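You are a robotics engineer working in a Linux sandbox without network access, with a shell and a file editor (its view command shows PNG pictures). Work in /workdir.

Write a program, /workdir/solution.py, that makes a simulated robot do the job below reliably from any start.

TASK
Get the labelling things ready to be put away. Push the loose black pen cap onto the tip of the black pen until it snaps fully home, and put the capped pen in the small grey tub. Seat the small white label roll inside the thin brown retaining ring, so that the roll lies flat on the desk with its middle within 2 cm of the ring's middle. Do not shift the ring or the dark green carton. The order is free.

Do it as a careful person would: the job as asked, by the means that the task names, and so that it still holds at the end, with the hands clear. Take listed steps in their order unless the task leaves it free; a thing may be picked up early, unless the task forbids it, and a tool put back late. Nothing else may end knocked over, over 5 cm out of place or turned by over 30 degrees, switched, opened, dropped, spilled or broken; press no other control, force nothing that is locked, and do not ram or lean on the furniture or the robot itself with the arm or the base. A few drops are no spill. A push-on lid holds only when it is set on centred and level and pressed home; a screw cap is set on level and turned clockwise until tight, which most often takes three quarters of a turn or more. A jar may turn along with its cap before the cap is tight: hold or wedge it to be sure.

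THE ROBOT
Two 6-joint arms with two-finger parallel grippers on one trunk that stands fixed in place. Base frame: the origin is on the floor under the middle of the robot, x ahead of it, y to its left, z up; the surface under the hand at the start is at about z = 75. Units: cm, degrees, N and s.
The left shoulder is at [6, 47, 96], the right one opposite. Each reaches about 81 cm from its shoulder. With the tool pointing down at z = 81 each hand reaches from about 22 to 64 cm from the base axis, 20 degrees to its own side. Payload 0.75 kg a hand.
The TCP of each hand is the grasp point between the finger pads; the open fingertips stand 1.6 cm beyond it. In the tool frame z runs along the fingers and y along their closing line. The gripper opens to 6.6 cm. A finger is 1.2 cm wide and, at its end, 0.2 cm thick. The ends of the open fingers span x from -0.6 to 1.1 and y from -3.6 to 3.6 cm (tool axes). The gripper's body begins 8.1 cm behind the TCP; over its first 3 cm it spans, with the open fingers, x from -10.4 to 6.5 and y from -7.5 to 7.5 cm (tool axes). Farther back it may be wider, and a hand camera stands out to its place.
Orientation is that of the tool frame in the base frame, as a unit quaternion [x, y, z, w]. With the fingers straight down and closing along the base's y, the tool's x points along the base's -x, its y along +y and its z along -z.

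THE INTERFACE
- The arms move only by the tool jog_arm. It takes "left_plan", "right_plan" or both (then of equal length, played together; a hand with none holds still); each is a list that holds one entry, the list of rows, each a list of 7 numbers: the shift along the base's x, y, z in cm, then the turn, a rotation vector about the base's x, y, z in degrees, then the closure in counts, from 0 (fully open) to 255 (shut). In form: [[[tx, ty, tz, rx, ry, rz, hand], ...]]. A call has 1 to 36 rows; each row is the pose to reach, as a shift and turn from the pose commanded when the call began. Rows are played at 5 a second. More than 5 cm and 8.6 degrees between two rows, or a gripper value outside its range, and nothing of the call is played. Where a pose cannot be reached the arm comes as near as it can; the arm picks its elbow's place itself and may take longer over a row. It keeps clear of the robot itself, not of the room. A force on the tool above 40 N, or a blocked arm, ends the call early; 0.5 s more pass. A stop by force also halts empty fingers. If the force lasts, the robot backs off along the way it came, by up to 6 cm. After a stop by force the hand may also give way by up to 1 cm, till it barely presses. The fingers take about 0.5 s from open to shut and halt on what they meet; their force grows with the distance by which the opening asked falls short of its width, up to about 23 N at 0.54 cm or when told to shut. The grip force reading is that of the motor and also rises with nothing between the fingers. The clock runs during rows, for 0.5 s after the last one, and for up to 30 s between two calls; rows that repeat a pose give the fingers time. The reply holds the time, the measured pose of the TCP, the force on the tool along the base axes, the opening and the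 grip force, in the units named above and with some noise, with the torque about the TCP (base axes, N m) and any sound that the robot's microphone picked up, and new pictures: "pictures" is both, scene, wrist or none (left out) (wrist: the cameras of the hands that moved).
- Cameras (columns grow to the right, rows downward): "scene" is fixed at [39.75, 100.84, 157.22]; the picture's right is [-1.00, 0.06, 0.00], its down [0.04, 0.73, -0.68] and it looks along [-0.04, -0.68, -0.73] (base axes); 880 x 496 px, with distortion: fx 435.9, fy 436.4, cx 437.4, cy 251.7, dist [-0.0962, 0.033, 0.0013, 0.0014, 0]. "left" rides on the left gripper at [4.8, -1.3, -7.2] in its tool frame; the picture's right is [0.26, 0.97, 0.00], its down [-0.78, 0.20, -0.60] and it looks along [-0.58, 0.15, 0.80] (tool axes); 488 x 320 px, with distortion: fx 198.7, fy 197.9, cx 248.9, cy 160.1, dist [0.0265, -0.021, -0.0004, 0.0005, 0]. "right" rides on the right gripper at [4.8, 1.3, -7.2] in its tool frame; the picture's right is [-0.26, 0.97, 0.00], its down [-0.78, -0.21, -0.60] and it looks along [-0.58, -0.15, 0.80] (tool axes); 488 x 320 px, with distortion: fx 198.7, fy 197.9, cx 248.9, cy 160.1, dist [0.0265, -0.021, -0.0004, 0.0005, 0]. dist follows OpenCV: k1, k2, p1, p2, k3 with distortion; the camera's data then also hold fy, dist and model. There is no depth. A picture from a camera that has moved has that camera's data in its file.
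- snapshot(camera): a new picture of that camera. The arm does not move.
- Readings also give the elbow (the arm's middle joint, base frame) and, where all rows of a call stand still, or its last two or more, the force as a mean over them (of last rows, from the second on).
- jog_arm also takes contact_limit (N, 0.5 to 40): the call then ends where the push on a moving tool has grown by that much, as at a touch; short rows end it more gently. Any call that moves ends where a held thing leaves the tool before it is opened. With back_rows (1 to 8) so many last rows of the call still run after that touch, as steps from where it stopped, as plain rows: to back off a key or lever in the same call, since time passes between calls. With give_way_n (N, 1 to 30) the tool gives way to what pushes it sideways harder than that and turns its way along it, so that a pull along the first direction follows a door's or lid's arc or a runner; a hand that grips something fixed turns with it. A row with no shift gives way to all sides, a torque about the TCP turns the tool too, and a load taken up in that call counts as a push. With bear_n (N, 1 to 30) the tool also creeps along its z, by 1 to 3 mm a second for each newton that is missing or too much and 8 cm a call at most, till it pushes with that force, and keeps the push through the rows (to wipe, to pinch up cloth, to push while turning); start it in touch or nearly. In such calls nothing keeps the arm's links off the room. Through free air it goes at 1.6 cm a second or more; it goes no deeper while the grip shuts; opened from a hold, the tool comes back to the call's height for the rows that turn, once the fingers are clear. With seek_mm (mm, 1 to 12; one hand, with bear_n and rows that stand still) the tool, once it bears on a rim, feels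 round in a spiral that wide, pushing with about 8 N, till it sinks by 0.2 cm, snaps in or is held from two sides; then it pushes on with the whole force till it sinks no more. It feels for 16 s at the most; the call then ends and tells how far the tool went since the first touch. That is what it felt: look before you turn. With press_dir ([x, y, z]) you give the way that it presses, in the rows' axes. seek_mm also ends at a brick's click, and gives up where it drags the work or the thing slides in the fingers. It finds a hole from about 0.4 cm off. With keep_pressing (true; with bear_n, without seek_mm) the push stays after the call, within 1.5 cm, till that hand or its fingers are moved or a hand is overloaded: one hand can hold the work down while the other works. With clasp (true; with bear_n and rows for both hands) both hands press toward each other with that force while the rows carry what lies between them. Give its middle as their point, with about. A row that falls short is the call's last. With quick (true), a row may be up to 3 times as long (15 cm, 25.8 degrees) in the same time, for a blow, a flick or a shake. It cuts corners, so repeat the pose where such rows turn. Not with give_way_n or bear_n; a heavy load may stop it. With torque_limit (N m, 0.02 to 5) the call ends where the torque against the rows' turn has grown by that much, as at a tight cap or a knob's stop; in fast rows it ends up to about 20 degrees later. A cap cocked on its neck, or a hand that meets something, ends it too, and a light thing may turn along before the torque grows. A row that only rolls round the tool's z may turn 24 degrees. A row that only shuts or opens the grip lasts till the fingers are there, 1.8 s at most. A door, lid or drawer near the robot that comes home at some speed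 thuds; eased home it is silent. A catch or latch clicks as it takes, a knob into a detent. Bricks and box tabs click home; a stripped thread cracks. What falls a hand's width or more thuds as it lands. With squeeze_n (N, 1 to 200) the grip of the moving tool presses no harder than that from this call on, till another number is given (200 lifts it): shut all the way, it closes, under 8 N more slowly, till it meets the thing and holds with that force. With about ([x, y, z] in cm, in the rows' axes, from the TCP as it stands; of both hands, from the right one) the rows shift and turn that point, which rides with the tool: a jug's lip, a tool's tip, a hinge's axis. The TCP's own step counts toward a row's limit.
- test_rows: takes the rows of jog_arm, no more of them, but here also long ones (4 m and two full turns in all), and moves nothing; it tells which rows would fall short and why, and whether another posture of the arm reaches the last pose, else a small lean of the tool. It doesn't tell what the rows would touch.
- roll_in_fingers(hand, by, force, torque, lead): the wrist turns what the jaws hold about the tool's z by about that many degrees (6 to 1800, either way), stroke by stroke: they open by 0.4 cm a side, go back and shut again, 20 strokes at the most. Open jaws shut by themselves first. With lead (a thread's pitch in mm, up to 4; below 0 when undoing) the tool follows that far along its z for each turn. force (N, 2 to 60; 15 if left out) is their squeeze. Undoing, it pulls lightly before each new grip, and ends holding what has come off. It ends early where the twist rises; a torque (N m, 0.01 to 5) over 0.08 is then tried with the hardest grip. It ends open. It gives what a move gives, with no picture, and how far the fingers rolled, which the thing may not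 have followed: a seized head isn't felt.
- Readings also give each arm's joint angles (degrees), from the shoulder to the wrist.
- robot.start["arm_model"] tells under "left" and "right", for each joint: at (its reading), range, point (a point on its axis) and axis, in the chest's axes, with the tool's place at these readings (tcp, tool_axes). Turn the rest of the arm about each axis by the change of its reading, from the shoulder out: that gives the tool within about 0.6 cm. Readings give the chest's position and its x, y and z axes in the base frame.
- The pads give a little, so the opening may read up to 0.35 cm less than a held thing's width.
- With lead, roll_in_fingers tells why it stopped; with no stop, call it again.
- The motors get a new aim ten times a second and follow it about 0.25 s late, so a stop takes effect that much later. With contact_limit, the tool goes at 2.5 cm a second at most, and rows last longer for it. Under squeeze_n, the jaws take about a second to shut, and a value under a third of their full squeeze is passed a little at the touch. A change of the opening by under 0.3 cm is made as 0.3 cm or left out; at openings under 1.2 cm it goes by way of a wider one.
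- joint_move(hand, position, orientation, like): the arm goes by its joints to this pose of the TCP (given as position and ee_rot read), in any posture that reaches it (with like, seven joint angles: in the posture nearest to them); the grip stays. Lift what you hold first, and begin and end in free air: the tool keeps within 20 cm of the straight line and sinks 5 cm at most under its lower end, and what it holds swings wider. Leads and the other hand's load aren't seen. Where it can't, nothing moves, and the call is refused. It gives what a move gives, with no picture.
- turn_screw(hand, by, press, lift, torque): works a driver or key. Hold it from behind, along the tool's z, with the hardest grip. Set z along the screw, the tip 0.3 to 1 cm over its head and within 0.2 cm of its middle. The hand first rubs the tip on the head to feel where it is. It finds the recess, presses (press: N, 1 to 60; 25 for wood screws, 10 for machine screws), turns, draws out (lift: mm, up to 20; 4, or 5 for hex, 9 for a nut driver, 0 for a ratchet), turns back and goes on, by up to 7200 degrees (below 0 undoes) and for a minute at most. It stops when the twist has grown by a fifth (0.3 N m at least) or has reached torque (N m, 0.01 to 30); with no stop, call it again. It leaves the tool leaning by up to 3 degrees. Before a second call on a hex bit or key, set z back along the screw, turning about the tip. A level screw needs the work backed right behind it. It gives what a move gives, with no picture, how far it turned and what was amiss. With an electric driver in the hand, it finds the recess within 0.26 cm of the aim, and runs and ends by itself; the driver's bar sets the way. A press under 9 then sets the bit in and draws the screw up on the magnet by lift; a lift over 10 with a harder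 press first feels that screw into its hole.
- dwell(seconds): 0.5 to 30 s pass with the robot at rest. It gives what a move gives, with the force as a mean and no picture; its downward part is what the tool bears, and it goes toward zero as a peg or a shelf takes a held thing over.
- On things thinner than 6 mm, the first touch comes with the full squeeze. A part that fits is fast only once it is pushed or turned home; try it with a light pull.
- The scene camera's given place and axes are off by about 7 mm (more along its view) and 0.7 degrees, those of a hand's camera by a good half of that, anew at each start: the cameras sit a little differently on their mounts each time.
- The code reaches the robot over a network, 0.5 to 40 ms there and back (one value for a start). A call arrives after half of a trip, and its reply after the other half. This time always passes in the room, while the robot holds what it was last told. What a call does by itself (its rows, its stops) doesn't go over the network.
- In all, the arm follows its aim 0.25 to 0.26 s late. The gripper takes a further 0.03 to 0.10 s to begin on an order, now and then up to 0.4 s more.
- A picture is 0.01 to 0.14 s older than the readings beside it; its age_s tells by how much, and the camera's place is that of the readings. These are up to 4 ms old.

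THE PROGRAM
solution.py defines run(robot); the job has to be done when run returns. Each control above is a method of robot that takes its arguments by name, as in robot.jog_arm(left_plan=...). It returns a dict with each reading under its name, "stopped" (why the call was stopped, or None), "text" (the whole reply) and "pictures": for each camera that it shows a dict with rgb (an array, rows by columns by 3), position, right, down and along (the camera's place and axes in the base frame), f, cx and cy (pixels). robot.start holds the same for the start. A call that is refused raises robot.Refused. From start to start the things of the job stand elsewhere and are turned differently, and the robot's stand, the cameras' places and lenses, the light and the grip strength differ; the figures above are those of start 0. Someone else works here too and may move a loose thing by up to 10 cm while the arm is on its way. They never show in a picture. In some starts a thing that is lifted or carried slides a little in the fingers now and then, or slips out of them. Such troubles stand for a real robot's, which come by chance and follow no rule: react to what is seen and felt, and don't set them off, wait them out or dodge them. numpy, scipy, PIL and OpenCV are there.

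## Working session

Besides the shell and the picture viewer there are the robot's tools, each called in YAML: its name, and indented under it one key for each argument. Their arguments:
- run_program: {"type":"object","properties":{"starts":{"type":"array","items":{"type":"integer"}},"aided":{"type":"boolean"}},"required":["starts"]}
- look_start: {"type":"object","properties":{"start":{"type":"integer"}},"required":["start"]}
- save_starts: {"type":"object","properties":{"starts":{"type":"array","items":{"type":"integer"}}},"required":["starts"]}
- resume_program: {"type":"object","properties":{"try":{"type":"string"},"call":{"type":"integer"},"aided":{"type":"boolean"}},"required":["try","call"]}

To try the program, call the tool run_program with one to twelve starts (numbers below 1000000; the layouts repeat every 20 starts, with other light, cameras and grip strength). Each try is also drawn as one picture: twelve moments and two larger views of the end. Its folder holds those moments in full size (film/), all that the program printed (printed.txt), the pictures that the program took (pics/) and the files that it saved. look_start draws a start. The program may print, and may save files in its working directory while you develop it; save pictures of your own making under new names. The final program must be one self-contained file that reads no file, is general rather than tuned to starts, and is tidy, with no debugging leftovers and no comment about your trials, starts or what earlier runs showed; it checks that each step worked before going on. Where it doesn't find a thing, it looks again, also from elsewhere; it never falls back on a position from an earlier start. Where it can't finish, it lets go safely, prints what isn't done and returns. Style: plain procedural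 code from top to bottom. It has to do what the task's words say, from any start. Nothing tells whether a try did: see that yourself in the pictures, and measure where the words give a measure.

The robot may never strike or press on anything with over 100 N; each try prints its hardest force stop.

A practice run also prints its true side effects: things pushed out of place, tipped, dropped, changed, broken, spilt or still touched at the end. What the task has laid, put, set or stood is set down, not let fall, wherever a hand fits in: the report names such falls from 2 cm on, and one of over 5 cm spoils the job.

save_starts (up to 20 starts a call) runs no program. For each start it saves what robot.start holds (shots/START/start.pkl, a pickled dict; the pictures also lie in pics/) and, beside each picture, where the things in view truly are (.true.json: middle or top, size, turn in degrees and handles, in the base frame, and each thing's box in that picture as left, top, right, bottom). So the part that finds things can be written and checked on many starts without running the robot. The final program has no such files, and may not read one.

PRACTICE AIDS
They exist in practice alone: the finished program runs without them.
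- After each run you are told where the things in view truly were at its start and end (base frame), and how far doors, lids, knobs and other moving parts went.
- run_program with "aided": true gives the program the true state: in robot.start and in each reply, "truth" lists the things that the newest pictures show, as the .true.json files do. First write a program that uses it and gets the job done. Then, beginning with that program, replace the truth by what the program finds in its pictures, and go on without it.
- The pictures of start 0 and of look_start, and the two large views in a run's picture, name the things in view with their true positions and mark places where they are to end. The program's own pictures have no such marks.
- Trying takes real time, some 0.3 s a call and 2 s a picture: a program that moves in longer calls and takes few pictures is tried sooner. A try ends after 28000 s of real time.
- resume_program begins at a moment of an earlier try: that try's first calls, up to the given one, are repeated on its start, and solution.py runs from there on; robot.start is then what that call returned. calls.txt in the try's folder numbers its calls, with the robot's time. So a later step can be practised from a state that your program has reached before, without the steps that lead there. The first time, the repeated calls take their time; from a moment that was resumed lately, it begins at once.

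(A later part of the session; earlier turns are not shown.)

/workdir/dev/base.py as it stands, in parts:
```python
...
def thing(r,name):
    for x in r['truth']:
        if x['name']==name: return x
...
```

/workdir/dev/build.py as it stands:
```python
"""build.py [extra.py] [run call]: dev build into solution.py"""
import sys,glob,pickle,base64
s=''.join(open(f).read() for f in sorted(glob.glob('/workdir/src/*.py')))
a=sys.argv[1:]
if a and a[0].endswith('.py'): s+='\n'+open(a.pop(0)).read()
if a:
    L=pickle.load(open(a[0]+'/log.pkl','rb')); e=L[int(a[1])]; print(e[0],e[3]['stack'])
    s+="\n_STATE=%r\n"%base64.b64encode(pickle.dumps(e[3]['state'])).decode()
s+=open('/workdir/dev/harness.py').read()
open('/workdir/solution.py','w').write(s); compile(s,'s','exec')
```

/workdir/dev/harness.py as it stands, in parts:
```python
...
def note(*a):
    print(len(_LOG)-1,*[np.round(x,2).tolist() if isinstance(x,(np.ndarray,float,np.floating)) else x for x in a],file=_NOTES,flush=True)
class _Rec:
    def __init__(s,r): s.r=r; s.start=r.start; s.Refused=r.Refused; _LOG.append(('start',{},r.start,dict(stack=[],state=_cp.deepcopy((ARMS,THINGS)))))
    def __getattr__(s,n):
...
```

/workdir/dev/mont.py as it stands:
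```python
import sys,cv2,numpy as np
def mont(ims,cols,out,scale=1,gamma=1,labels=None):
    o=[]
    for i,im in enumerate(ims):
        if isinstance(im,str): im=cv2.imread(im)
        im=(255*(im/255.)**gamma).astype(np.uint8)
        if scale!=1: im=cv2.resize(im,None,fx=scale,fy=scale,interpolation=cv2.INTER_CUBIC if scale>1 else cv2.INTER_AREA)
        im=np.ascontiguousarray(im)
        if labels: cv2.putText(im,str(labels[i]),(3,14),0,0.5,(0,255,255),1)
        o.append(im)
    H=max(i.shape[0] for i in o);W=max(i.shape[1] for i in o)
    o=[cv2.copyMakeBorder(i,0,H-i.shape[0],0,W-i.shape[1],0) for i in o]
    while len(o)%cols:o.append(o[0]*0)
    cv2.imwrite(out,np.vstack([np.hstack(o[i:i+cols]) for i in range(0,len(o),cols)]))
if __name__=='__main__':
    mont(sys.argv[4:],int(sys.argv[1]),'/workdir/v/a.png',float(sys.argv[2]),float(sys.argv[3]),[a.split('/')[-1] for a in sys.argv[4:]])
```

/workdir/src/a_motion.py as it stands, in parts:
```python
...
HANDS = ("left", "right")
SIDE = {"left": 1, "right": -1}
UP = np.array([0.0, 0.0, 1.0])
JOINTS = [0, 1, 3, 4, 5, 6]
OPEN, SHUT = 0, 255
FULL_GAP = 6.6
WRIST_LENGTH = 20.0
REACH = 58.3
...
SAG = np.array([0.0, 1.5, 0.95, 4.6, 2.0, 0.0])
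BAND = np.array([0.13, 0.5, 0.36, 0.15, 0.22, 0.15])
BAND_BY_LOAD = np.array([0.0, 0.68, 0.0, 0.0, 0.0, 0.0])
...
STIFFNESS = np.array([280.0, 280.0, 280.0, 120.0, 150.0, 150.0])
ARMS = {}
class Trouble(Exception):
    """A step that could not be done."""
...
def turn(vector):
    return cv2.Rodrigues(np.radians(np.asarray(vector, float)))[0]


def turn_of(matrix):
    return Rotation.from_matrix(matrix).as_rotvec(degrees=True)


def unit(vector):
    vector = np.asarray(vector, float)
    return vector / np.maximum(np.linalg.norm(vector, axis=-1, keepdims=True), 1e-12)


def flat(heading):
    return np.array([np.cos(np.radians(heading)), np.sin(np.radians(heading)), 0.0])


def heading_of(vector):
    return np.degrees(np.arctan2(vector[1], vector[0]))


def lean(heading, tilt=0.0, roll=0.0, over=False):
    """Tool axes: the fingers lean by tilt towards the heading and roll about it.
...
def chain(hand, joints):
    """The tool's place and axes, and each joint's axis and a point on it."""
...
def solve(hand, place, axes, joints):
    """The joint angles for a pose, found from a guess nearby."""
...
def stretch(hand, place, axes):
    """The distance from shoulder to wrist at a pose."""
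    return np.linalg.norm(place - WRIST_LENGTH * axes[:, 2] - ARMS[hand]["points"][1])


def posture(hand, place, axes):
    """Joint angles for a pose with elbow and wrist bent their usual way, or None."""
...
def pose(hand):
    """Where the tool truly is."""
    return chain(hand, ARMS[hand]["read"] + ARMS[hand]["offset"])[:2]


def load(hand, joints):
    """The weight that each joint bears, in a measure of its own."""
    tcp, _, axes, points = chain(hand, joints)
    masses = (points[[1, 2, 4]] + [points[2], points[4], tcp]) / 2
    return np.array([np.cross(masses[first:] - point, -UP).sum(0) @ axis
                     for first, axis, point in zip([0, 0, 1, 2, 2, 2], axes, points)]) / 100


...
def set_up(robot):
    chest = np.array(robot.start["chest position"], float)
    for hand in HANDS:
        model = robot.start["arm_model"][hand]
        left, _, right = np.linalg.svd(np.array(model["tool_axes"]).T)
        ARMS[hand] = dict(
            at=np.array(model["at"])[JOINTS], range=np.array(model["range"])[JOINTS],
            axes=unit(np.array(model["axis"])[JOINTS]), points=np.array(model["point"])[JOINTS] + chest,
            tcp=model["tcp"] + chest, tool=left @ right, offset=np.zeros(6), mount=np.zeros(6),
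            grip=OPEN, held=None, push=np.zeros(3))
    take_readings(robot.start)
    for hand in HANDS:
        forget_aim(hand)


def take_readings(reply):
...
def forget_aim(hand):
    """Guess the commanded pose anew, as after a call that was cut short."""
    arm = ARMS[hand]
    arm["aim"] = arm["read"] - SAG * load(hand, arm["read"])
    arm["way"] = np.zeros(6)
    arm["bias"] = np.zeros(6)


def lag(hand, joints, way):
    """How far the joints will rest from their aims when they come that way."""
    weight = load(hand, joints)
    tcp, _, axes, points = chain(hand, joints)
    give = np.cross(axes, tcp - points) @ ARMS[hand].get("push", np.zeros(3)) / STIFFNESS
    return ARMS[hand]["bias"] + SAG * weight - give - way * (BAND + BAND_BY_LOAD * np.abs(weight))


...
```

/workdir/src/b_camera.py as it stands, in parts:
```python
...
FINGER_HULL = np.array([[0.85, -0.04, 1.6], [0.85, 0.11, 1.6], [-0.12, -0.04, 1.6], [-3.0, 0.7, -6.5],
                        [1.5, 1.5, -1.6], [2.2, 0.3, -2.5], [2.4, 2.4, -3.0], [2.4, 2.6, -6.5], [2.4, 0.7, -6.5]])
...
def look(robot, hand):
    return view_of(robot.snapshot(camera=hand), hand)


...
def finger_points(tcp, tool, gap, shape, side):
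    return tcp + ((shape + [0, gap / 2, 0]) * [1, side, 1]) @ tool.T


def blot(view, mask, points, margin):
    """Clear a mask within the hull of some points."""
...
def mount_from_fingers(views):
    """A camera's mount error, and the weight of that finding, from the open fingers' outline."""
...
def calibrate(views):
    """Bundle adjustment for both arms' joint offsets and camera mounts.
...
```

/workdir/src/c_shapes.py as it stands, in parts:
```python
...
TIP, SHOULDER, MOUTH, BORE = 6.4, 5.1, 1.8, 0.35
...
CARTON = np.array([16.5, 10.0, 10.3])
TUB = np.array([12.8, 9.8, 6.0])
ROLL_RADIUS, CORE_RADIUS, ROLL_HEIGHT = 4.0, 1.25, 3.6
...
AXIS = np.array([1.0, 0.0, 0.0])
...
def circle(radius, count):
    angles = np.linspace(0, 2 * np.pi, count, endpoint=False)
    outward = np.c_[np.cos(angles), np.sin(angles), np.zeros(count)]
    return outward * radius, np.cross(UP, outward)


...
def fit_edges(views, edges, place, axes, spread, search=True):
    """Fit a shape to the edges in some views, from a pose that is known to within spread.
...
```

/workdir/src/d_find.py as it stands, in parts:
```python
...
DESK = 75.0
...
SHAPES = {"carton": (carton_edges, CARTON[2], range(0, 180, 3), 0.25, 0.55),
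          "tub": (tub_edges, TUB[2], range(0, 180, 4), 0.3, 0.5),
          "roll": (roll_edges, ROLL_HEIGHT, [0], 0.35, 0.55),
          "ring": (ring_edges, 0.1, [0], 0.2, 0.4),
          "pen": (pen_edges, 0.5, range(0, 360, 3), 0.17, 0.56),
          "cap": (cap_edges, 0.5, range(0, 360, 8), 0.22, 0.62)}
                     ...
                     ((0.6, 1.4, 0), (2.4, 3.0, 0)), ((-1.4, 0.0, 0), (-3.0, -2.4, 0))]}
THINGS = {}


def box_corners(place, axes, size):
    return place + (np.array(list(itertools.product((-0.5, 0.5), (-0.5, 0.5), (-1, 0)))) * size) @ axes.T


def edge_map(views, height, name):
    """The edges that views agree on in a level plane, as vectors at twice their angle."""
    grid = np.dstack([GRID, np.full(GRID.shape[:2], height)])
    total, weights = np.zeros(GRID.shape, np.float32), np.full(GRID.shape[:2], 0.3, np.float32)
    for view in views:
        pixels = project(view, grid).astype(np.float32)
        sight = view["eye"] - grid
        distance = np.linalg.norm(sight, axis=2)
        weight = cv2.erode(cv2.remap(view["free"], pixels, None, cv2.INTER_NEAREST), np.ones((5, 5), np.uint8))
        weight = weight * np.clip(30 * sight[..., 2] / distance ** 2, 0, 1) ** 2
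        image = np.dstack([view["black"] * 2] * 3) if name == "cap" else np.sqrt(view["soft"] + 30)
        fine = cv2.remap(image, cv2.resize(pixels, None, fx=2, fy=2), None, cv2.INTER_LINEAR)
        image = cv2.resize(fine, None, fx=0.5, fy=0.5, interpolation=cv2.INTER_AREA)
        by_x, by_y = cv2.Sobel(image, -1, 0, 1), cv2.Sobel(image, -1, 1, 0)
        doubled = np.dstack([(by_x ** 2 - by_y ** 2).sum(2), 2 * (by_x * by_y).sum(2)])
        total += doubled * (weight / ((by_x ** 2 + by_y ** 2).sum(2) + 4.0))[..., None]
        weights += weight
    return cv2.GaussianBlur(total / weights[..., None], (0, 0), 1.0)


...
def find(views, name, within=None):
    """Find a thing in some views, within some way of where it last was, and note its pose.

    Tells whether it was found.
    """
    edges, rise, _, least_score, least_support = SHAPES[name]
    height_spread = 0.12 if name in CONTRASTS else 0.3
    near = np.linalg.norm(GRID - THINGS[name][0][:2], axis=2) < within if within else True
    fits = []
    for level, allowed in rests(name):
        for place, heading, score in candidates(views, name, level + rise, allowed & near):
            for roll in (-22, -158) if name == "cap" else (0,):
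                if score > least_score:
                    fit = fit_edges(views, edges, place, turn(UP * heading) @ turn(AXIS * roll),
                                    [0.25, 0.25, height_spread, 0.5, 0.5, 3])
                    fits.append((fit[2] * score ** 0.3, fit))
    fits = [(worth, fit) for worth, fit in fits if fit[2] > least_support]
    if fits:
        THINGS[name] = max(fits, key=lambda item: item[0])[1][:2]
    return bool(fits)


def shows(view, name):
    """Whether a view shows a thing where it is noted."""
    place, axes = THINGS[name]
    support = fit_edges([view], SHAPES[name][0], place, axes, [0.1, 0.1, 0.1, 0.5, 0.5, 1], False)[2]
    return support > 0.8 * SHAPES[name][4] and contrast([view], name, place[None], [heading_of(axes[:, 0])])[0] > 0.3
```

View /workdir/v/a.png

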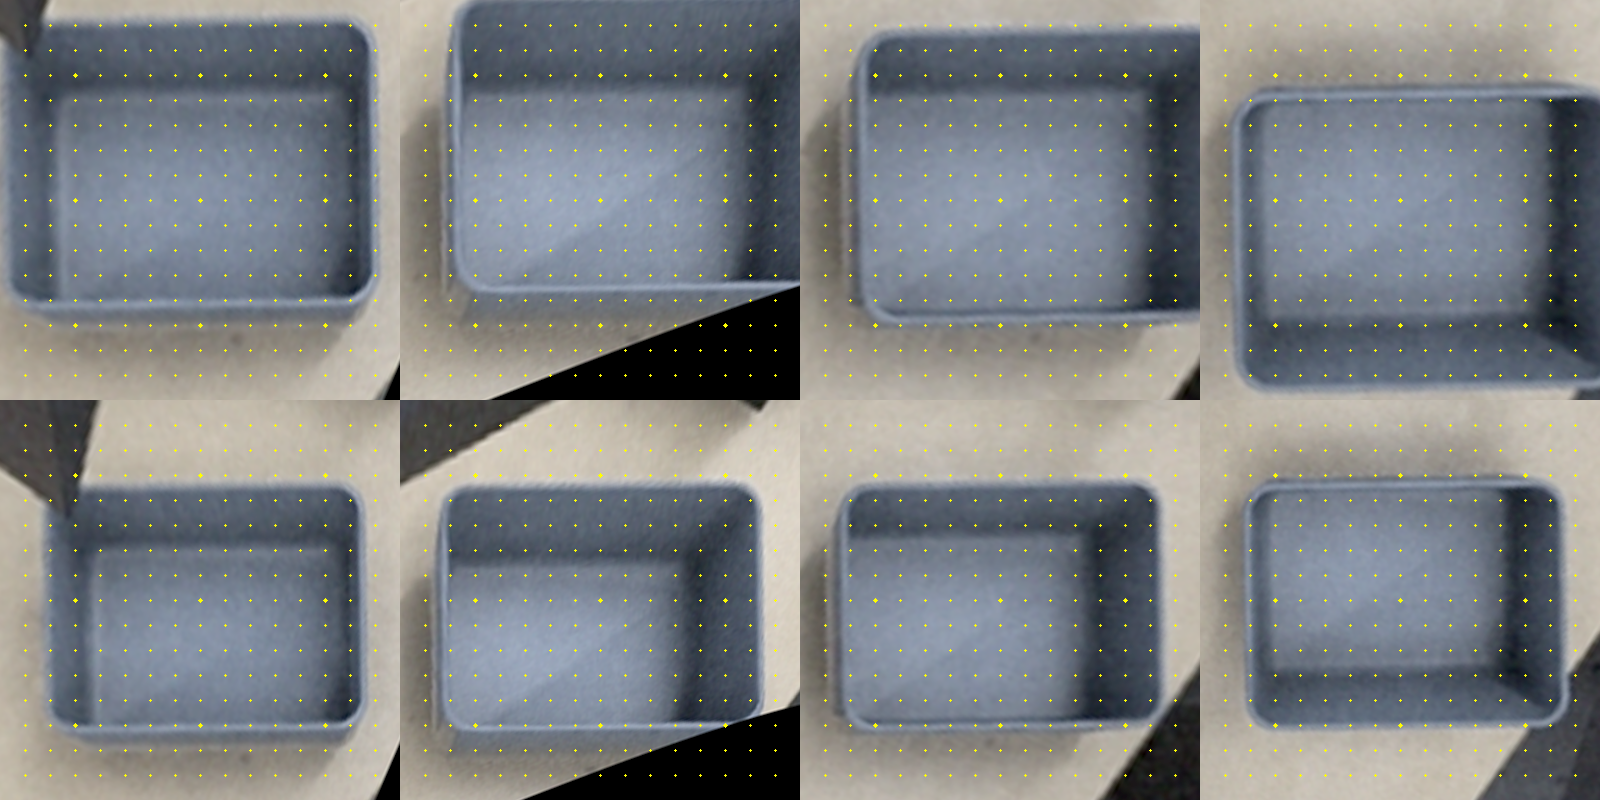

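```bash
cd /workdir; cp -r src dev/src_v1; python3 - <<'E'
import re
s=open('src/a_motion.py').read()
a=s.index('def lag(hand'); 
new='''def lag(hand, joints):
    """How far the joints will rest from their aims, given the way they come and the hand's push."""
    arm, weight = ARMS[hand], load(hand, joints)
    tcp, _, axes, points = chain(hand, joints)
    give = np.cross(axes, tcp - points) @ arm["push"] / STIFFNESS
    return arm["bias"] + SAG * weight - give - arm["way"] * (BAND + BAND_BY_LOAD * np.abs(weight))


def play(robot, aims):
    """Lead hands through lists of joint aims. A stop, or a thing that slips out, raises Trouble."""
    plans = {}
    for hand, rows in aims.items():
        place, axes = chain(hand, ARMS[hand]["aim"])[:2]
        plans[hand + "_plan"] = [[[*map(float, p - place), *map(float, turn_of(a @ axes.T)), ARMS[hand]["grip"]]
                                  for p, a in (chain(hand, aim)[:2] for aim in rows)]]
    reply = take_readings(robot.jog_arm(**plans))
    for hand, rows in aims.items():
        ARMS[hand]["aim"] = rows[-1]
        if reply["stopped"]:
            forget_aim(hand)
    for hand in HANDS:
        if ARMS[hand]["held"] and ARMS[hand]["gap"] < 0.4:
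            raise Trouble(f"the {lose(hand)} slipped out of the fingers")
    if reply["stopped"]:
        raise Trouble(reply["stopped"])
    return reply


def row_size(hand, first, second):
    """A step between two aims, as a share of the largest that a row may make."""
    (p, a), (q, b) = chain(hand, first)[:2], chain(hand, second)[:2]
    return max(np.linalg.norm(q - p) / 4.8, np.linalg.norm(turn_of(b @ a.T)) / 8.2)


def follow(robot, paths):
    """Lead the joints along paths of readings, with aims that make up for friction."""
    aims = {hand: [ARMS[hand]["aim"]] for hand in paths}
    last = {hand: ARMS[hand]["read"] for hand in paths}
    for step in zip(*paths.values()):
        wanted = {}
        for hand, joints in zip(paths, step):
            moves = np.abs(joints - last[hand]) > 0.06
            ARMS[hand]["way"] = np.where(moves, np.sign(joints - last[hand]), ARMS[hand]["way"])
            last[hand] = np.where(moves, joints, last[hand])
            wanted[hand] = joints - lag(hand, joints)
        parts = int(np.ceil(max(row_size(hand, aims[hand][-1], wanted[hand]) for hand in paths) + 1e-6))
        for hand in paths:
            aims[hand] += list(np.linspace(aims[hand][-1], wanted[hand], parts + 1)[1:])
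    for first in range(1, len(next(iter(aims.values()))), 36):
        play(robot, {hand: rows[first:first + 36] for hand, rows in aims.items()})
    for hand, path in paths.items():
        ARMS[hand]["bias"] += np.clip(ARMS[hand]["read"] - path[-1], -0.6, 0.6) * 0.7


def eased(count):
    share = np.arange(1, count + 1) / count
    return 0.25 * share + 0.75 * (1 - np.cos(np.pi * share)) / 2


def swing(robot, goals):
    """Go through free air by the joints to poses, given by hand."""
    ends = {}
    for hand, (place, axes) in goals.items():
        joints = posture(hand, place, axes)
        if joints is None:
            raise Trouble(f"the {hand} hand cannot reach {np.round(place)}")
        ends[hand] = joints - ARMS[hand]["offset"]
    count = 2 + int(max(np.abs((ends[h] - ARMS[h]["read"]) / [2.5, 2.5, 4, 6, 5, 6]).max() for h in ends))
    follow(robot, {hand: [ARMS[hand]["read"] + (end - ARMS[hand]["read"]) * share for share in eased(count)]
                   for hand, end in ends.items()})


def glide(robot, goals, speed=8.0):
    """Go in straight lines to poses, given by hand."""
    moves = {}
    for hand, (place, axes) in goals.items():
        start, start_axes = pose(hand)
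        moves[hand] = start, start_axes, place - start, turn_of(axes @ start_axes.T)
    count = 1 + int(max(max(np.linalg.norm(shift) * 5 / speed, np.linalg.norm(twist) * 1.8 / speed)
                        for _, _, shift, twist in moves.values()))
    paths = {}
    for hand, (start, start_axes, shift, twist) in moves.items():
        joints, paths[hand] = ARMS[hand]["read"] + ARMS[hand]["offset"], []
        for share in eased(count):
            joints = solve(hand, start + shift * share, turn(twist * share) @ start_axes, joints)
            paths[hand].append(joints - ARMS[hand]["offset"])
    follow(robot, paths)


def nudge(robot, shifts, push=np.zeros(3)):
    """Shift tools a little by their first three joints; the hands may push against each other."""
    aims = {}
    for hand, shift in shifts.items():
        arm = ARMS[hand]
        tcp, _, axes, points = chain(hand, arm["read"] + arm["offset"])
        levers = np.radians(np.cross(axes, tcp - points))[:3]
        steps = np.linalg.solve(levers.T, shift)
        steps = np.r_[steps * (np.abs(steps) * np.linalg.norm(levers, axis=1) > 0.025), 0, 0, 0]
        before = lag(hand, arm["read"])
        arm["way"], arm["push"] = np.where(steps == 0, arm["way"], np.sign(steps)), SIDE[hand] * push
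        aims[hand] = [arm["aim"] + steps + before - lag(hand, arm["read"])]
    return play(robot, aims)


def settle(robot, goals, within=0.12, speed=8.0):
    """Glide to poses and correct till the tools are there."""
    for _ in range(3):
        glide(robot, goals, speed)
        if all(np.linalg.norm(turn_of(pose(hand)[1] @ axes.T)) < 1 for hand, (_, axes) in goals.items()):
            break
    for _ in range(6):
        errors = {hand: place - pose(hand)[0] for hand, (place, _) in goals.items()}
        shifts = {hand: 0.8 * error / max(1, np.linalg.norm(error)) for hand, error in errors.items()
                  if np.linalg.norm(error) > within}
        if not shifts:
            break
        nudge(robot, shifts)


def relax(robot, hand):
    """Put a hand's aims in the middle of the joints' friction, where it does not creep."""
    ARMS[hand]["way"], ARMS[hand]["push"] = np.zeros(6), np.zeros(3)
    follow(robot, {hand: [ARMS[hand]["read"]]})


def set_gap(robot, hand, gap):
    ARMS[hand]["grip"] = int(round(255 * (1 - gap / FULL_GAP)))
    play(robot, {hand: [ARMS[hand]["aim"]] * 3})
'''
s=s[:a]+new
s=s.replace('OPEN, SHUT = 0, 255\n','').replace('grip=OPEN, held=None, push=np.zeros(3))','grip=0, held=None)')
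s=s.replace('''    arm["way"] = np.zeros(6)
    arm["bias"] = np.zeros(6)
''','''    arm["way"], arm["bias"], arm["push"] = np.zeros(6), np.zeros(6), np.zeros(3)
''')
open('src/a_motion.py','w').write(s)

s=open('src/d_find.py').read()
a=s.index('def box_corners'); b=s.index('def edge_map')
s=s[:a]+s[b:]
s=s.replace('THINGS = {}\n','THINGS = {}\nLOST = set()\n')
s=s.replace('''        THINGS[name] = max(fits, key=lambda item: item[0])[1][:2]
''','''        THINGS[name] = max(fits, key=lambda item: item[0])[1][:2]
        LOST.discard(name)
''')
open('src/d_find.py','w').write(s)
E
cat > src/e_plan.py <<'E'


# ------------------------------------------------------------------ planning

def box_points(low, high):
    grid = np.array(list(itertools.product(*(np.linspace(a, b, 2 + int((b - a) / 1.2)) for a, b in zip(low, high)))))
    return grid[((grid == low) | (grid == high)).any(1)]


BODY = np.vstack([box_points([-10.4, -7.5, -12.0], [6.5, 7.5, -8.1]), box_points([-4, -4, -24], [4, 4, -12]),
                  box_points([3, -3, -8], [7.5, 3, -6])])
PAD_END = np.array([[-0.4, 0.0, 1.6], [0.85, 0.0, 1.6]])
FINGER = np.vstack([np.linspace(a, b, 2 + int(np.linalg.norm(b - a) / 0.5))
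                    for a, b in itertools.combinations(np.vstack([FINGER_HULL, PAD_END]), 2)])
CAPPED_END = SHOULDER + 2 * MOUTH
# Half the length and the radius of the room that each rod takes where it lies.
RODS = {"pen": (7.0, 0.5), "cap": (2.3, 0.7)}
# Points of what a hand carries.
BULK = {"pen": np.outer(np.linspace(-TIP, CAPPED_END, 15), AXIS), "cap": np.outer([-2.3, 0, 2.3], AXIS),
        "roll": np.vstack([circle(ROLL_RADIUS, 24)[0] - UP * depth for depth in (0, ROLL_HEIGHT)])}


def beyond(excess):
    """The distance from a solid, given how far a point lies past each of its bounds."""
    return np.linalg.norm(np.maximum(excess, 0), axis=1) + np.minimum(excess.max(1), 0)


def distances(points, ignore=None):
    """How far each point is from the desk and the things on it."""
    result = points[:, 2] - desk_level()
    for name in set(THINGS) - {"ring", ignore}:
        local = (points - THINGS[name][0]) @ THINGS[name][1]
        if name == "carton":
            excess = np.c_[np.abs(local[:, :2]) - CARTON[:2] / 2, local[:, 2]]
        elif name == "tub":
            excess = np.c_[np.abs(beyond(np.abs(local[:, :2]) - TUB[:2] / 2) + 0.3) - 0.3, local[:, 2]]
        elif name == "roll":
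            excess = np.c_[np.linalg.norm(local[:, :2], axis=1) - ROLL_RADIUS, local[:, 2]]
        else:
            excess = np.c_[np.abs(local[:, 0]), np.linalg.norm(local[:, 1:], axis=1)] - RODS[name]
        result = np.minimum(result, beyond(excess))
    return result


def desk_level():
    return THINGS["carton"][0][2] - CARTON[2] if "carton" in THINGS else DESK


def fingers_at(place, axes, gap):
    return np.vstack([finger_points(place, axes, gap, FINGER, side) for side in (-1, 1)])


def hand_at(place, axes, gap):
    return np.vstack([place + BODY @ axes.T, fingers_at(place, axes, gap)])


def held_pose(hand, place=None, axes=None):
    """Where the thing in a hand is, or will be with the tool at a pose."""
    if place is None:
        place, axes = pose(hand)
    _, seat, seat_axes = ARMS[hand]["held"]
    return place + axes @ seat, axes @ seat_axes


def hold(hand, name, place, axes):
    """Note that a hand holds a thing which is now at a pose."""
    tcp, tool = pose(hand)
    ARMS[hand]["held"] = name, (place - tcp) @ tool, tool.T @ axes
    THINGS.pop(name, None)


def let_go(hand):
    """Note that a hand no longer holds its thing, and give the thing's name."""
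    name = ARMS[hand]["held"][0]
    THINGS[name] = held_pose(hand)
    ARMS[hand]["held"] = None
    return name


def lose(hand):
    """Note that a hand's thing has fallen and must be sought under it."""
    name = let_go(hand)
    THINGS[name] = np.r_[THINGS[name][0][:2], DESK], np.eye(3)
    LOST.add(name)
    return name


def tool_for(hand, place, axes):
    """The tool's pose that brings the thing in a hand to a pose."""
    _, seat, seat_axes = ARMS[hand]["held"]
    tool = axes @ seat_axes.T
    return place - tool @ seat, tool


def clearance(hand, place, axes):
    """How far a hand at a pose, with what it holds, is from everything on the desk."""
    points = [hand_at(place, axes, ARMS[hand]["gap"])]
    if ARMS[hand]["held"]:
        seat, seat_axes = held_pose(hand, place, axes)
        points.append(seat + BULK[ARMS[hand]["held"][0]] @ seat_axes.T)
    return distances(np.vstack(points)).min()


def handiest(hand, poses, gap, ignore=None):
    """Of some poses, each with a cost, the best that a hand can take with room to spare, or None."""
    best, least = None, np.inf
    for place, axes, cost in poses:
        joints = posture(hand, place, axes) if cost < least else None
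        if joints is not None:
            room = distances(hand_at(place, axes, gap), ignore).min()
            cost += max(1.5 - room, 0) * 4 + max(35 - joints[4], 0) / 15 + np.abs(joints[[3, 5]]).sum() / 400
            if room > 0.4 and cost < least:
                best, least = (place, axes), cost
    return best


def raised(hand, place, axes, height=0.0):
    """A pose lifted to a height, and drawn towards the shoulder as far as the reach demands."""
    place = np.r_[place[:2], max(place[2], height)]
    inward = unit((ARMS[hand]["points"][1] - place + WRIST_LENGTH * axes[:, 2]) * [1, 1, 0])
    for _ in range(30):
        place = place + inward * 0.5 * (stretch(hand, place, axes) > REACH - 1)
    return place, axes


def cleared(hand, place, axes):
    """A pose lifted as far as it takes to be clear of the things."""
    for rise in range(16):
        stop = raised(hand, place + UP * rise, axes)
        if clearance(hand, *stop) > 0.7:
            break
    return stop


def way_is_clear(hand, start, end, room):
    first, last = posture(hand, *start), posture(hand, *end)
    return first is not None and last is not None and all(
        clearance(hand, *chain(hand, joints)[:2]) > room for joints in np.linspace(first, last, 16))


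def travel(robot, hand, place, axes):
    """Go to a pose by a way that leads over the things on the desk."""
    near = np.linalg.norm(place - pose(hand)[0]) < 9 and np.linalg.norm(turn_of(axes @ pose(hand)[1].T)) < 10
    for height in np.arange(DESK, DESK + 36, 3.0):
        start, end = raised(hand, *pose(hand), height), raised(hand, place, axes, height)
        if way_is_clear(hand, start, end, 0.6 if near else 2.0):
            break
    else:
        raise Trouble(f"the {hand} hand has no way to {np.round(place)}")
    if np.linalg.norm(start[0] - pose(hand)[0]) > 0.3:
        glide(robot, {hand: start}, 10)
    swing(robot, {hand: end})
    if np.linalg.norm(end[0] - place) > 0.3:
        glide(robot, {hand: (place, axes)}, 10)


def mirrored(hand, place, heading, tilt, roll, over):
    """A pose given for the left hand, for either hand."""
    side = SIDE[hand]
    return np.array(place) * [1.0, side, 1.0], lean(heading * side, tilt, roll * side, over)


def other(hand):
    return HANDS[hand == "left"]


def park(robot, hand):
    """Take a hand out of the other's way."""
    place, axes = mirrored(hand, (42, 30, 100), -90, 45, 0, True)
    if np.linalg.norm(place - pose(hand)[0]) > 2:
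        travel(robot, hand, place, axes)
E
cat > src/f_look.py <<'E'


# ------------------------------------------------------------------- looking

SURVEY = [((36, 28, 108), 0, 0, 0, False), ((46, 33, 102), -45, 5, 10, False), ((32, 20, 101), -5, 25, 25, False),
          ((42, 16, 103), 35, 8, -10, False), ((43, 31, 103), -90, 40, 0, True), ((46, 24, 98), -90, 55, 55, True),
          ((46, 16, 99), -90, 45, 0, True), ((49, 15, 101), 0, 40, -15, True)]


def tour(robot, hands, shift=(0, 0, 0)):
    """Views of the whole desk."""
    views = []
    for place, *how in SURVEY:
        swing(robot, {hand: raised(hand, *mirrored(hand, np.add(place, shift), *how)) for hand in hands})
        views += [look(robot, hand) for hand in hands]
    return views


def survey(robot):
    """Calibrate the arms and their cameras, and find the things; look from elsewhere while any is missing."""
    views = []
    for shift in (0, 0, 0), (-3, 3, -2), (2, 5, 2):
        views += tour(robot, HANDS, shift)
        for hand in HANDS:
            ARMS[hand]["fingers"] = mount_from_fingers([view for view in views if view["hand"] == hand])
        spots = calibrate(views)
        note(spots)
        if all(sum(n > 15 for n, view in zip(spots, views) if view["hand"] == hand) > 4 for hand in HANDS):
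            if find(views, "carton") and all([find(views, name) for name in SHAPES if name != "carton"]):
                break
    for name in THINGS: note(name, THINGS[name][0], heading_of(THINGS[name][1][:, 0]))
    if "carton" not in THINGS:
        raise Trouble("the desk cannot be made out")


def look_round(robot, hand):
    """A view in which a roll that the hand carries is left out."""
    view = look(robot, hand)
    if ARMS[hand]["held"] and ARMS[hand]["held"][0] == "roll":
        place, axes, support, _ = fit_edges([view], roll_edges, *held_pose(hand), [0.2, 0.2, 0.2, 2, 2, 0])
        note("roll in hand", place - held_pose(hand)[0], turn_of(axes @ held_pose(hand)[1].T), support)
        if support > 0.5:
            hold(hand, "roll", place, axes)
        place, axes = held_pose(hand)
        blot(view, view["free"], place + BULK["roll"] @ axes.T, 4)
    return view


def views_over(robot, hand, spot, height, offsets):
    """Views down on a spot; the offsets count away from the hand's shoulder and across that way."""
    heading, views = heading_of(spot - ARMS[hand]["points"][1]), []
    for offset in offsets:
        place = spot + turn(UP * heading) @ np.r_[offset, 0]
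        stop = raised(hand, place, lean(heading, 40, 0, True), height)
        if posture(hand, *stop) is not None:
            travel(robot, hand, *stop)
            views.append(look_round(robot, hand))
    return views


def search(robot, hand, name):
    """Look for a thing that is not where it was: first near that place, then farther off."""
    spot, height = THINGS[name][0], THINGS["carton"][0][2] + 8
    views = views_over(robot, hand, spot, height, [(-5, -5), (-5, 5), (2, 0)])
    if not find(views, name, 13):
        views += views_over(robot, hand, spot, height + 2, [(-10, -14), (4, -12), (4, 12), (-10, 14)])
        if not find(views, name, 25):
            raise Trouble(f"the {name} cannot be found")
    note("search", name, THINGS[name][0], heading_of(THINGS[name][1][:, 0]))


def refit_carton(views):
    place, axes, support, count = fit_edges(views, carton_edges, *THINGS["carton"], [0.4, 0.4, 0.4, 0.5, 0.5, 1])
    if support > 0.5 and count > 60:
        THINGS["carton"] = place, axes
E
cat > src/g_grasp.py <<'E'


# ------------------------------------------------------------------ grasping

# For each thing: the fingers' opening round it, and the least and largest gap of a good hold.
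GRIPS = {"pen": (2.2, 0.6, 1.2), "cap": (2.2, 0.6, 1.5), "roll": (4.4, 2.3, 3.6)}
# The place along each rod where it is held.
GRIP_AT = {"pen": 0.7, "cap": 0.0}
# How high over its goal a hand stops for its last look at each thing.
HOVER = {"pen": 2.5, "cap": 2.5, "roll": 2.5, "ring": 3.0, "tub": 7.5}


def rod_grasp(hand, name, leans):
    """The first of some tool leans with which a hand can take a rod, as a pose of the tool, or None."""
    place, axes = THINGS[name]
    heading = heading_of(axes[:, 0])
    for about, tilt, roll, over in leans:
        tool = lean(heading + about, tilt, roll, over)
        up = turn(flat(heading + about) * roll) @ UP
        end = PAD_END @ tool.T
        lowest = end.mean(0) if tilt < 5 else end[(end @ up).argmin()]
        for depth in (0.4, 0.32, 0.24, 0.16):
            tcp = place + GRIP_AT[name] * flat(heading) - depth * up - lowest
            fingers = np.vstack([fingers_at(tcp, tool, gap) for gap in (1.0, GRIPS[name][0])])
            if distances(fingers, name).min() > 0.0:
                break
        else:
            continue
        if distances(tcp + BODY @ tool.T, name).min() > 0.3 and posture(hand, tcp, tool) is not None:
            note("grasp", about, tilt, roll, over, depth)
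            return tcp, tool
    return None


def join_grasp(hand, name):
    """A grasp that leaves the working end of a rod free and in the camera's sight."""
    return rod_grasp(hand, name, [(0, tilt, roll, True) for roll in (0, -10, 10, -20, 20) for tilt in (45, 40, 35)])


def roll_grasp(hand, name):
    """A grasp on the roll's wall, with one finger in its core."""
    place, poses = THINGS[name][0], []
    away = heading_of(place - ARMS[hand]["points"][1])
    for tilt, about, over, side in itertools.product((0, 12, 24), range(-90, 91, 15), (False, True), (-1, 1)):
        tool = lean(away + about, tilt, 0, over)
        tcp = place - UP * 0.7 - tool @ [0.3, side * 2.5, 1.0]
        poses.append((tcp, tool, tilt / 12 + max(stretch(hand, tcp, tool) + 3 - REACH, 0)))
    return handiest(hand, poses, GRIPS[name][0], name)


def approach(robot, hand, name, plan):
    """Bring a hand over a thing and see it closely there. Gives the pose that the plan has for it, or None."""
    for _ in range(4):
        if name in LOST:
            search(robot, hand, name)
        goal = plan(hand, name)
        if goal is None:
            return None
        views, (tcp, tool) = [], goal
        for side in (-3, 3, 0):
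            offset = UP * HOVER[name] + (UP * 3.5 + tool[:, 1] * side - tool[:, 2] * 1.5) * (side != 0)
            travel(robot, hand, *cleared(hand, tcp + offset, tool))
            views.append(look_round(robot, hand))
        refit_carton(views)
        if find(views, name, 2.0) and shows(views[-1], name):
            note("seen", name, THINGS[name][0], heading_of(THINGS[name][1][:, 0]))
            goal = plan(hand, name)
            if goal is not None:
                travel(robot, hand, *cleared(hand, goal[0] + UP * HOVER[name], goal[1]))
            return goal
        LOST.add(name)
    raise Trouble(f"the {name} is not where it seemed to be")


def lower(robot, hand, place, axes, height=0.5):
    """Come down to a pose close over a surface, straight from a height, without bearing on the surface."""
    glide(robot, {hand: (place + UP * (height + 0.7), axes)})
    settle(robot, {hand: (place + UP * height, axes)}, 0.12, 4)
    for _ in range(3):
        glide(robot, {hand: (place, axes)}, 2)
        note("down", pose(hand)[0] - place)
        if pose(hand)[0][2] - place[2] < 0.08:
            break


def rise(robot, hand, height):
    place, axes = pose(hand)
    glide(robot, {hand: raised(hand, place + UP * height, axes)}, 5)


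def take(robot, hand, name, plan):
    """Pick a thing up. Tells whether the plan had a grasp for it."""
    opening, least, largest = GRIPS[name]
    park(robot, other(hand))
    set_gap(robot, hand, FULL_GAP)
    grasp = approach(robot, hand, name, plan)
    if grasp is None:
        return False
    set_gap(robot, hand, opening)
    lower(robot, hand, *grasp, 1.8 if name == "roll" else 0.5)
    look(robot, hand)
    set_gap(robot, hand, 0)
    note("gap", name, ARMS[hand]["gap"])
    if not least < ARMS[hand]["gap"] < largest:
        set_gap(robot, hand, opening)
        rise(robot, hand, 5)
        raise Trouble(f"the fingers missed the {name}")
    hold(hand, name, *THINGS[name])
    if name in RODS:
        centre_in_fingers(hand)
    rise(robot, hand, 5)
    return True


def centre_in_fingers(hand):
    """The shut fingers have laid a rod in the plane between them."""
    name, seat, axes = ARMS[hand]["held"]
    along = unit(axes[:, 0] * [1, 0, 1])
    across = np.array([0.0, -1.0, 0.0]) * np.sign(along[0])
    ARMS[hand]["held"] = name, seat * [1, 0, 1], np.c_[along, across, np.cross(along, across)]


def release(robot, hand, height=5.0):
    """Open the fingers round a thing and lift the hand off it."""
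    set_gap(robot, hand, GRIPS[let_go(hand)][0])
    rise(robot, hand, height)
E
cat > src/h_join.py <<'E'


# ------------------------------------------------------------------- joining

JOIN_AT = np.array([44.0, 3.0, 94.0])
# The hands roll apart about the rods' line, so that their cameras see it from two sides.
JOIN_ROLLS = {"left": (-52, -44, -36), "right": (-28, -22, -16, -10)}
# For each rod: the edges and the play that the camera of its own hand measures, then those for the other hand.
GAUGES = {"pen": (nose_edges, [0.2, 0.02, 0.02, 0, 0.1, 1.0], front_edges, [0.3, 0.3, 0.3, 0, 2, 2]),
          "cap": (shell_edges, [0.2, 0.08, 0.02, 0, 0.1, 1.5], mouth_edges, [0.3, 0.3, 0.3, 0, 0.1, 0.1])}


def join_pose(hand, gap):
    """The tool's pose that holds a rod level and points it at the other rod across a gap."""
    name, seat, seat_axes = ARMS[hand]["held"]
    end = seat + seat_axes[:, 0] * (TIP if name == "pen" else MOUTH)
    tilt = np.degrees(np.arctan2(seat_axes[2, 0], seat_axes[0, 0]))
    for roll in JOIN_ROLLS[hand]:
        tool = lean(-90 * SIDE[hand], tilt, roll, True)
        places = [JOIN_AT + [0, SIDE[hand] * apart / 2, 0] - tool @ end for apart in (gap, -2, 10)]
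        if all(posture(hand, place, tool) is not None for place in places):
            return places[0], tool
    raise Trouble(f"the {name} cannot be held up for joining")


def gauge(views, hand):
    """Measure a rod in its hand with both cameras. Tells whether both saw it.

    Each view gives a plane that holds the rod's axis, so errors of the cameras' places shift both rods alike.
    """
    name, (place, axes) = ARMS[hand]["held"][0], held_pose(hand)
    own_edges, own_spread, edges, spread = GAUGES[name]
    fits = {hand: fit_edges([views[hand]], own_edges, place, axes, own_spread)}
    fits[other(hand)] = fit_edges([views[other(hand)]], edges, *fits[hand][:2], spread)
    end = SHOULDER if name == "pen" else MOUTH
    sights = {by: fit[0] + end * fit[1][:, 0] - views[by]["eye"] for by, fit in fits.items()}
    normals = {by: unit(np.cross(sights[by], fit[1][:, 0])) for by, fit in fits.items()}
    axis = unit(np.cross(*normals.values()))
    axis *= np.sign(axis @ axes[:, 0])
    reach = (views["left"]["eye"] - views["right"]["eye"]) @ normals["left"] / (sights["right"] @ normals["left"])
    place = views["right"]["eye"] + reach * sights["right"] - end * axis
    note("gauge", name, *[x for fit in fits.values() for x in fit[2:]], "moved", (place - held_pose(hand)[0]) @ axes, np.degrees(axis @ axes)[1:])
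    if min(fit[2] for fit in fits.values()) < 0.3:
        return False
    hold(hand, name, place, turn(np.degrees(np.cross(axes[:, 0], axis))) @ axes)
    return True


def gauge_rods(robot, hands):
    views = {hand: look(robot, hand) for hand in HANDS}
    return all([gauge(views, hand) for hand in hands])


def misfit():
    """How far along the pen the cap's mouth is, and the shift that puts the pen's axis through its middle."""
    (pen, pen_axes), (cap, cap_axes) = held_pose("left"), held_pose("right")
    mouth = cap + MOUTH * cap_axes[:, 0] - pen
    return mouth @ pen_axes[:, 0], mouth - pen_axes[:, 0] * (mouth @ pen_axes[:, 0])


def pen_at(depth):
    """The left tool's pose that has the pen on the cap's axis, with the mouth at a place along the pen."""
    pen_axes, (cap, cap_axes) = held_pose("left")[1], held_pose("right")
    axes = turn(np.degrees(np.cross(pen_axes[:, 0], -cap_axes[:, 0]))) @ pen_axes
    return tool_for("left", cap + (depth + MOUTH) * cap_axes[:, 0], axes)


def thread(robot):
    """Steer the pen's nose into the cap in small steps. Tells whether it went in."""
    axis, step = held_pose("left")[1][:, 0], 0.15
    aimed = misfit()[0]
    while aimed > SHOULDER - 1.5:
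        depth, aside = misfit()
        note("thread", depth, aside, aimed)
        if depth < SHOULDER + 0.2:
            return True
        nudge(robot, {"left": axis * step + aside * 0.7})
        aimed -= step
    return False


def press(robot):
    """Push pen and cap together with a growing force. Tells whether they snapped."""
    axis, first = held_pose("left")[1][:, 0], misfit()[0]
    starts, snapped = {hand: pose(hand)[0] for hand in HANDS}, False
    for force in np.arange(1.5, 15.1, 1.5):
        ahead = axis * ((first - misfit()[0]) / 2 + 0.08)
        shifts = {hand: 0.6 * (starts[hand] + SIDE[hand] * ahead - pose(hand)[0]) for hand in HANDS}
        heard = "snap" in nudge(robot, shifts, axis * force)["text"]
        note("press", force, *misfit(), shifts["left"], shifts["right"])
        if snapped or misfit()[0] < SHOULDER - 0.35:
            break
        snapped = heard
    nudge(robot, {hand: np.zeros(3) for hand in HANDS})
    return (snapped or heard) and misfit()[0] < SHOULDER + 0.15


def join(robot):
    """Push the cap in the right hand onto the pen in the left, and let go of the cap."""
    for hand in reversed(HANDS):
        travel(robot, hand, *join_pose(hand, 10))
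    settle(robot, {hand: join_pose(hand, 3) for hand in HANDS}, 0.25)
    gauge_rods(robot, ["left"])
    settle(robot, {hand: join_pose(hand, 1) for hand in HANDS}, 0.15)
    for _ in range(5):
        relax(robot, "right")
        for depth in (TIP + 0.7, TIP + 0.4):
            seen = gauge_rods(robot, HANDS)
            settle(robot, {"left": pen_at(depth)}, 0.1, 3)
        if not seen:
            raise Trouble("the pen and the cap cannot be made out in the fingers")
        if thread(robot) and press(robot):
            break
        look(robot, "right")
        glide(robot, {"left": pen_at(TIP + 0.7)}, 2)
        note("back", *misfit())
        if misfit()[0] < SHOULDER + 0.15:
            break
    else:
        raise Trouble("the cap does not snap on")
    relax(robot, "left")
    relax(robot, "right")
    set_gap(robot, "right", GRIPS["cap"][0])
    ARMS["right"]["held"] = None
    place, axes = pose("right")
    glide(robot, {"right": (place - axes[:, 2] * 3, axes)}, 4)
    look(robot, "right")
    glide(robot, {"right": (place - axes[:, 2] * 3 - [0, 6, 0], axes)})
E
cat > src/i_jobs.py <<'E'


# ---------------------------------------------------------------------- jobs

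# The capped pen is longer than the tub's floor, so it leans from corner to corner.
PEN_SLOPE = 24.0
TUB_CORNER = np.array([5.5, 4.05, -5.25])


def pen_in_tub(hand, name):
    """The tool's pose that holds the pen in the tub with its cap in a corner."""
    place, axes = THINGS[name]
    poses = []
    for x, y, roll in itertools.product((-1, 1), (-1, 1), (0, -15, 15, -30, 30)):
        corner = axes @ (TUB_CORNER * [x, y, 1])
        pen_axes = turn(UP * heading_of(corner)) @ turn([0, PEN_SLOPE, 0]) @ turn(AXIS * roll)
        poses.append((*tool_for(hand, place + corner - pen_axes[:, 0] * CAPPED_END, pen_axes), abs(roll) / 15))
    return handiest(hand, poses, GRIPS["pen"][0])


def stow_pen(robot, hand):
    park(robot, other(hand))
    goal = approach(robot, hand, "tub", pen_in_tub)
    if goal is None:
        raise Trouble("the tub is out of reach")
    back = -1.5 * held_pose(hand, *goal)[1][:, 0]
    glide(robot, {hand: (goal[0] + back + UP * 6, goal[1])})
    settle(robot, {hand: (goal[0] + back, goal[1])}, 0.2, 5)
    settle(robot, {hand: goal}, 0.15, 2)
    note("tub", pose(hand)[0] - goal[0])
    look(robot, hand)
    release(robot, hand, 8)
    set_gap(robot, hand, FULL_GAP)
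    look(robot, hand)
    views_over(robot, hand, THINGS["tub"][0], 93, [(-5, -4), (-5, 4)])


def roll_in_ring(hand, name):
    """The tool's pose that has the roll flat on the desk in the ring's middle."""
    place = np.r_[THINGS[name][0][:2], desk_level() + ROLL_HEIGHT]
    heading = heading_of(held_pose(hand)[1][:, 0])
    poses = [(*tool_for(hand, place, turn(UP * (heading + about))), abs(about) / 90) for about in range(-180, 180, 15)]
    return handiest(hand, poses, GRIPS["roll"][0])


def seat_roll(robot, hand="right"):
    if not take(robot, hand, "roll", roll_grasp):
        raise Trouble("the roll is out of reach")
    goal = approach(robot, hand, "ring", roll_in_ring)
    if goal is None:
        raise Trouble("the ring is out of reach")
    lower(robot, hand, *goal, 0.7)
    look(robot, hand)
    release(robot, hand)
    set_gap(robot, hand, FULL_GAP)
    look(robot, hand)
    views = views_over(robot, hand, THINGS["ring"][0], 90, [(-8, -7), (-8, 7), (3, 0)])
    note(find(views, "roll", 3), find(views, "ring", 3), THINGS["roll"][0], THINGS["ring"][0])
E
cat > dev/t6.py <<'E'
def run(robot):
    set_up(robot)
    survey(robot)
    for _ in range(4):
        try:
            for hand,name in (('left','pen'),('right','cap')):
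                if not ARMS[hand]['held']: assert take(robot,hand,name,join_grasp)
            join(robot); break
        except Trouble as t: note('TROUBLE',t); print(t)
    stow_pen(robot,'left')
    seat_roll(robot)
    park(robot,'right'); robot.snapshot(camera='scene')
E
sed -i 's/state=_cp.deepcopy((ARMS,THINGS))/state=_cp.deepcopy((ARMS,THINGS)),lost=set(LOST)/g' dev/harness.py
cd dev; python3 - <<'E'
from ld import *
L=pickle.load(open('../runs/012_start5/log.pkl','rb')); a,t=L[83][3]['state']; ARMS.update(a); THINGS.update(t)
for h in HANDS:
    centre_in_fingers(h)
    n,s,ax=ARMS[h]['held']
    for d in (10,5,0,-5,-10,-15):
        ARMS[h]['held']=n,s,turn([0,-d,0])@ax
        try: p,R=join_pose(h,1); print(h,round(np.degrees(np.arctan2(ARMS[h]['held'][2][2,0],ARMS[h]['held'][2][0,0]))),p,posture(h,p,R),held_pose(h,p,R)[1][:,0],held_pose(h,p,R)[1][:,2])
        except Trouble as e: print(h,d,e)
    ARMS[h]['held']=n,s,ax
import time;t=time.time()
g=pen_in_tub('left','tub'); print(g,posture('left',*g),held_pose('left',*g),time.time()-t)
t=time.time();g=roll_grasp('right','roll'); print(g,posture('right',*g),time.time()-t)
E
```

```text
left 54 [44.79 10.21 94.62] [ 23.19  42.85  71.05  68.21  87.07 123.05] [ 0. -1. -0.] [ 0.79 -0.    0.62]
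left 49 [44.81 10.13 94.63] [ 23.88  45.2   64.82  64.3   90.93 126.94] [ 0. -1.  0.] [0.79 0.   0.62]
left 44 [44.82 10.04 94.64] [ 24.67  47.97  57.94  60.86  95.29 130.73] [ 0. -1.  0.] [ 0.79 -0.    0.62]
left 39 [44.83  9.95 94.65] [ 25.56  51.32  50.1   57.95 100.22 134.58] [ 0. -1. -0.] [0.79 0.   0.62]
left 34 [44.73  9.85 94.75] [ 27.28  49.85  48.16  50.75  99.61 132.21] [ 0. -1.  0.] [ 0.69 -0.    0.72]
left 29 [44.61  9.76 94.84] [ 29.34  47.64  47.88  43.15  97.97 129.98] [ 0. -1. -0.] [0.59 0.   0.81]
right 56 [43.65 -0.2  94.66] [42.97 26.63 94.96 87.31 25.59 44.78] [0. 1. 0.] [-0.47  0.    0.88]
right 51 [43.61 -0.13 94.73] [44.61 25.8  93.49 72.4  21.52 60.22] [0. 1. 0.] [-0.47 -0.    0.88]
right 46 [43.58 -0.05 94.79] [46.3  25.41 91.52 52.24 19.61 80.84] [0. 1. 0.] [-0.47 -0.    0.88]
right 41 [43.55  0.03 94.84] [ 48.    25.47  89.04  30.77  20.58 102.65] [ 0.  1. -0.] [-0.47  0.    0.88]
right 36 [43.53  0.11 94.89] [ 49.69  26.    86.06  13.4   24.15 120.24] [ 0.  1. -0.] [-0.47  0.    0.88]
right 31 [43.5   0.2  94.93] [ 51.34  26.99  82.57   1.36  29.42 132.36] [0. 1. 0.] [-0.47  0.    0.88]
(array([40.84, 20.55, 80.  ]), array([[-0.94, -0.03, -0.35],
       [-0.03,  1.  , -0.01],
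       [ 0.35,  0.  , -0.94]])) [32.13 40.56 82.1  11.56 74.67 29.13] (array([41.14, 20.56, 78.99]), array([[-0.91,  0.03, -0.41],
       [-0.03, -1.  , -0.01],
       [-0.41,  0.  ,  0.91]])) 0.015394449234008789
(array([ 47.05, -13.44,  78.9 ]), array([[-0.8, -0.6,  0. ],
       [-0.6,  0.8,  0. ],
       [ 0. ,  0. , -1. ]])) [39.29 47.22 68.77  0.   64.06  2.66] 0.16196250915527344
```

```bash
cd /workdir; python3 dev/build.py dev/t6.py
```

```text
(no output)
```

run_program:
  starts: [5]
  aided: true

```text
start 5: the program ran to its end; ended at 222 s after 162 calls; force stops 0; side effects: none; picture: runs/017_start5/film.png
truly, at the start (base frame, cm): gel pen middle [52.0, 4.2, 85.8], turned -90.0 degrees; desk waste tub middle [40.2, 20.3, 78.0], turned 127.0 degrees; small label roll middle [48.3, -15.9, 76.8], turned -111.0 degrees; bare desk strip top [42.7, 13.0, 75.0], turned -90.0 degrees; pen cap middle [47.7, -3.5, 85.7], turned 0.0 degrees; brown rubber band middle [36.4, -14.5, 75.1], turned -89.0 degrees; sealed cragfil carton middle [48.0, 0.0, 80.1], turned -90.0 degrees; tester switch middle [64.4, -24.6, 78.9], turned to -12.0 degrees (shut -12.0, open 12.0); bare phone screen middle [66.2, 13.5, 75.4], turned -93.0 degrees; silicone work mat middle [67.5, 13.0, 75.1], turned -89.0 degrees; protective film middle [66.9, 22.4, 75.6], its own corners [[58.4, 25.4, 75.6], [58.9, 18.5, 75.6], [74.6, 19.6, 75.6], [74.1, 26.5, 75.6]], 100% lying open; filmed phone screen middle [66.5, 22.5, 75.4], turned -86.0 degrees; test key middle [69.8, -24.6, 78.8], slid to -0.0 (shut 0.0, open 0.2); contact bar middle [74.2, -6.9, 85.2], turned to 110.0 degrees (shut 0.0, open 110.0); lot h pouch middle [67.1, 3.2, 75.6]; screen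 tester middle [71.0, -19.0, 77.4], turned -90.0 degrees
truly, at the end (base frame, cm): gel pen middle [41.4, 20.4, 78.1], turned 100.0 degrees; desk waste tub middle [40.3, 20.4, 78.0], turned 128.0 degrees; small label roll middle [36.5, -14.5, 76.8], turned -109.0 degrees; bare desk strip top [42.7, 13.0, 75.0], turned -90.0 degrees; pen cap middle [35.0, 20.2, 76.4], turned -89.0 degrees; brown rubber band middle [36.4, -14.5, 75.1], turned -89.0 degrees; near dust flap of the y-series carton middle [56.7, 52.5, 86.7], turned to 142.0 degrees (shut 0.0, open 150.0); y-series carton tuck flap middle [67.8, 46.1, 95.7], turned to 18.0 degrees (shut 4.0, open 90.0); tester switch middle [64.4, -24.6, 78.9], turned to -12.0 degrees (shut -12.0, open 12.0); y-series carton lid middle [67.8, 46.0, 90.4], turned to 100.0 degrees (shut 0.0, open 175.0); sponge middle [62.0, -40.0, 76.6]; lot k pouch middle [67.1, 37.3, 77.2]; test key middle [69.8, -24.6, 78.8], slid to -0.0 (shut 0.0, open 0.2); lot k pouch middle [67.0, 37.4, 76.3]; protective film middle [66.9, 22.4, 75.6], its own corners [[58.4, 25.4, 75.6], [58.9, 18.5, 75.6], [74.6, 19.6, 75.6], [74.1, 26.5, 75.6]], 100% lying open; filmed phone screen middle [66.5, 22.5, 75.4], turned -86.0 degrees
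truly, parts that move: tester switch turns from -12 (shut) to 12 (open) degrees: -12 at the start, -12 to -12 on the way, -12 at the end; test key slides from 0 (shut) to 2 (open) mm: -0 at the start, -0 to -0 on the way, -0 at the end; contact bar turns from 0 (shut) to 110 (open) degrees: 110 at the start, 110 to 110 on the way, 110 at the end; near dust flap of the y-series carton turns from 0 (shut) to 150 (open) degrees: 142 at the start, 142 to 142 on the way, 142 at the end; y-series carton tuck flap turns from 4 (shut) to 90 (open) degrees: 18 at the start, 18 to 18 on the way, 18 at the end; y-series carton lid turns from 0 (shut) to 175 (open) degrees: 100 at the start, 100 to 100 on the way, 100 at the end
```

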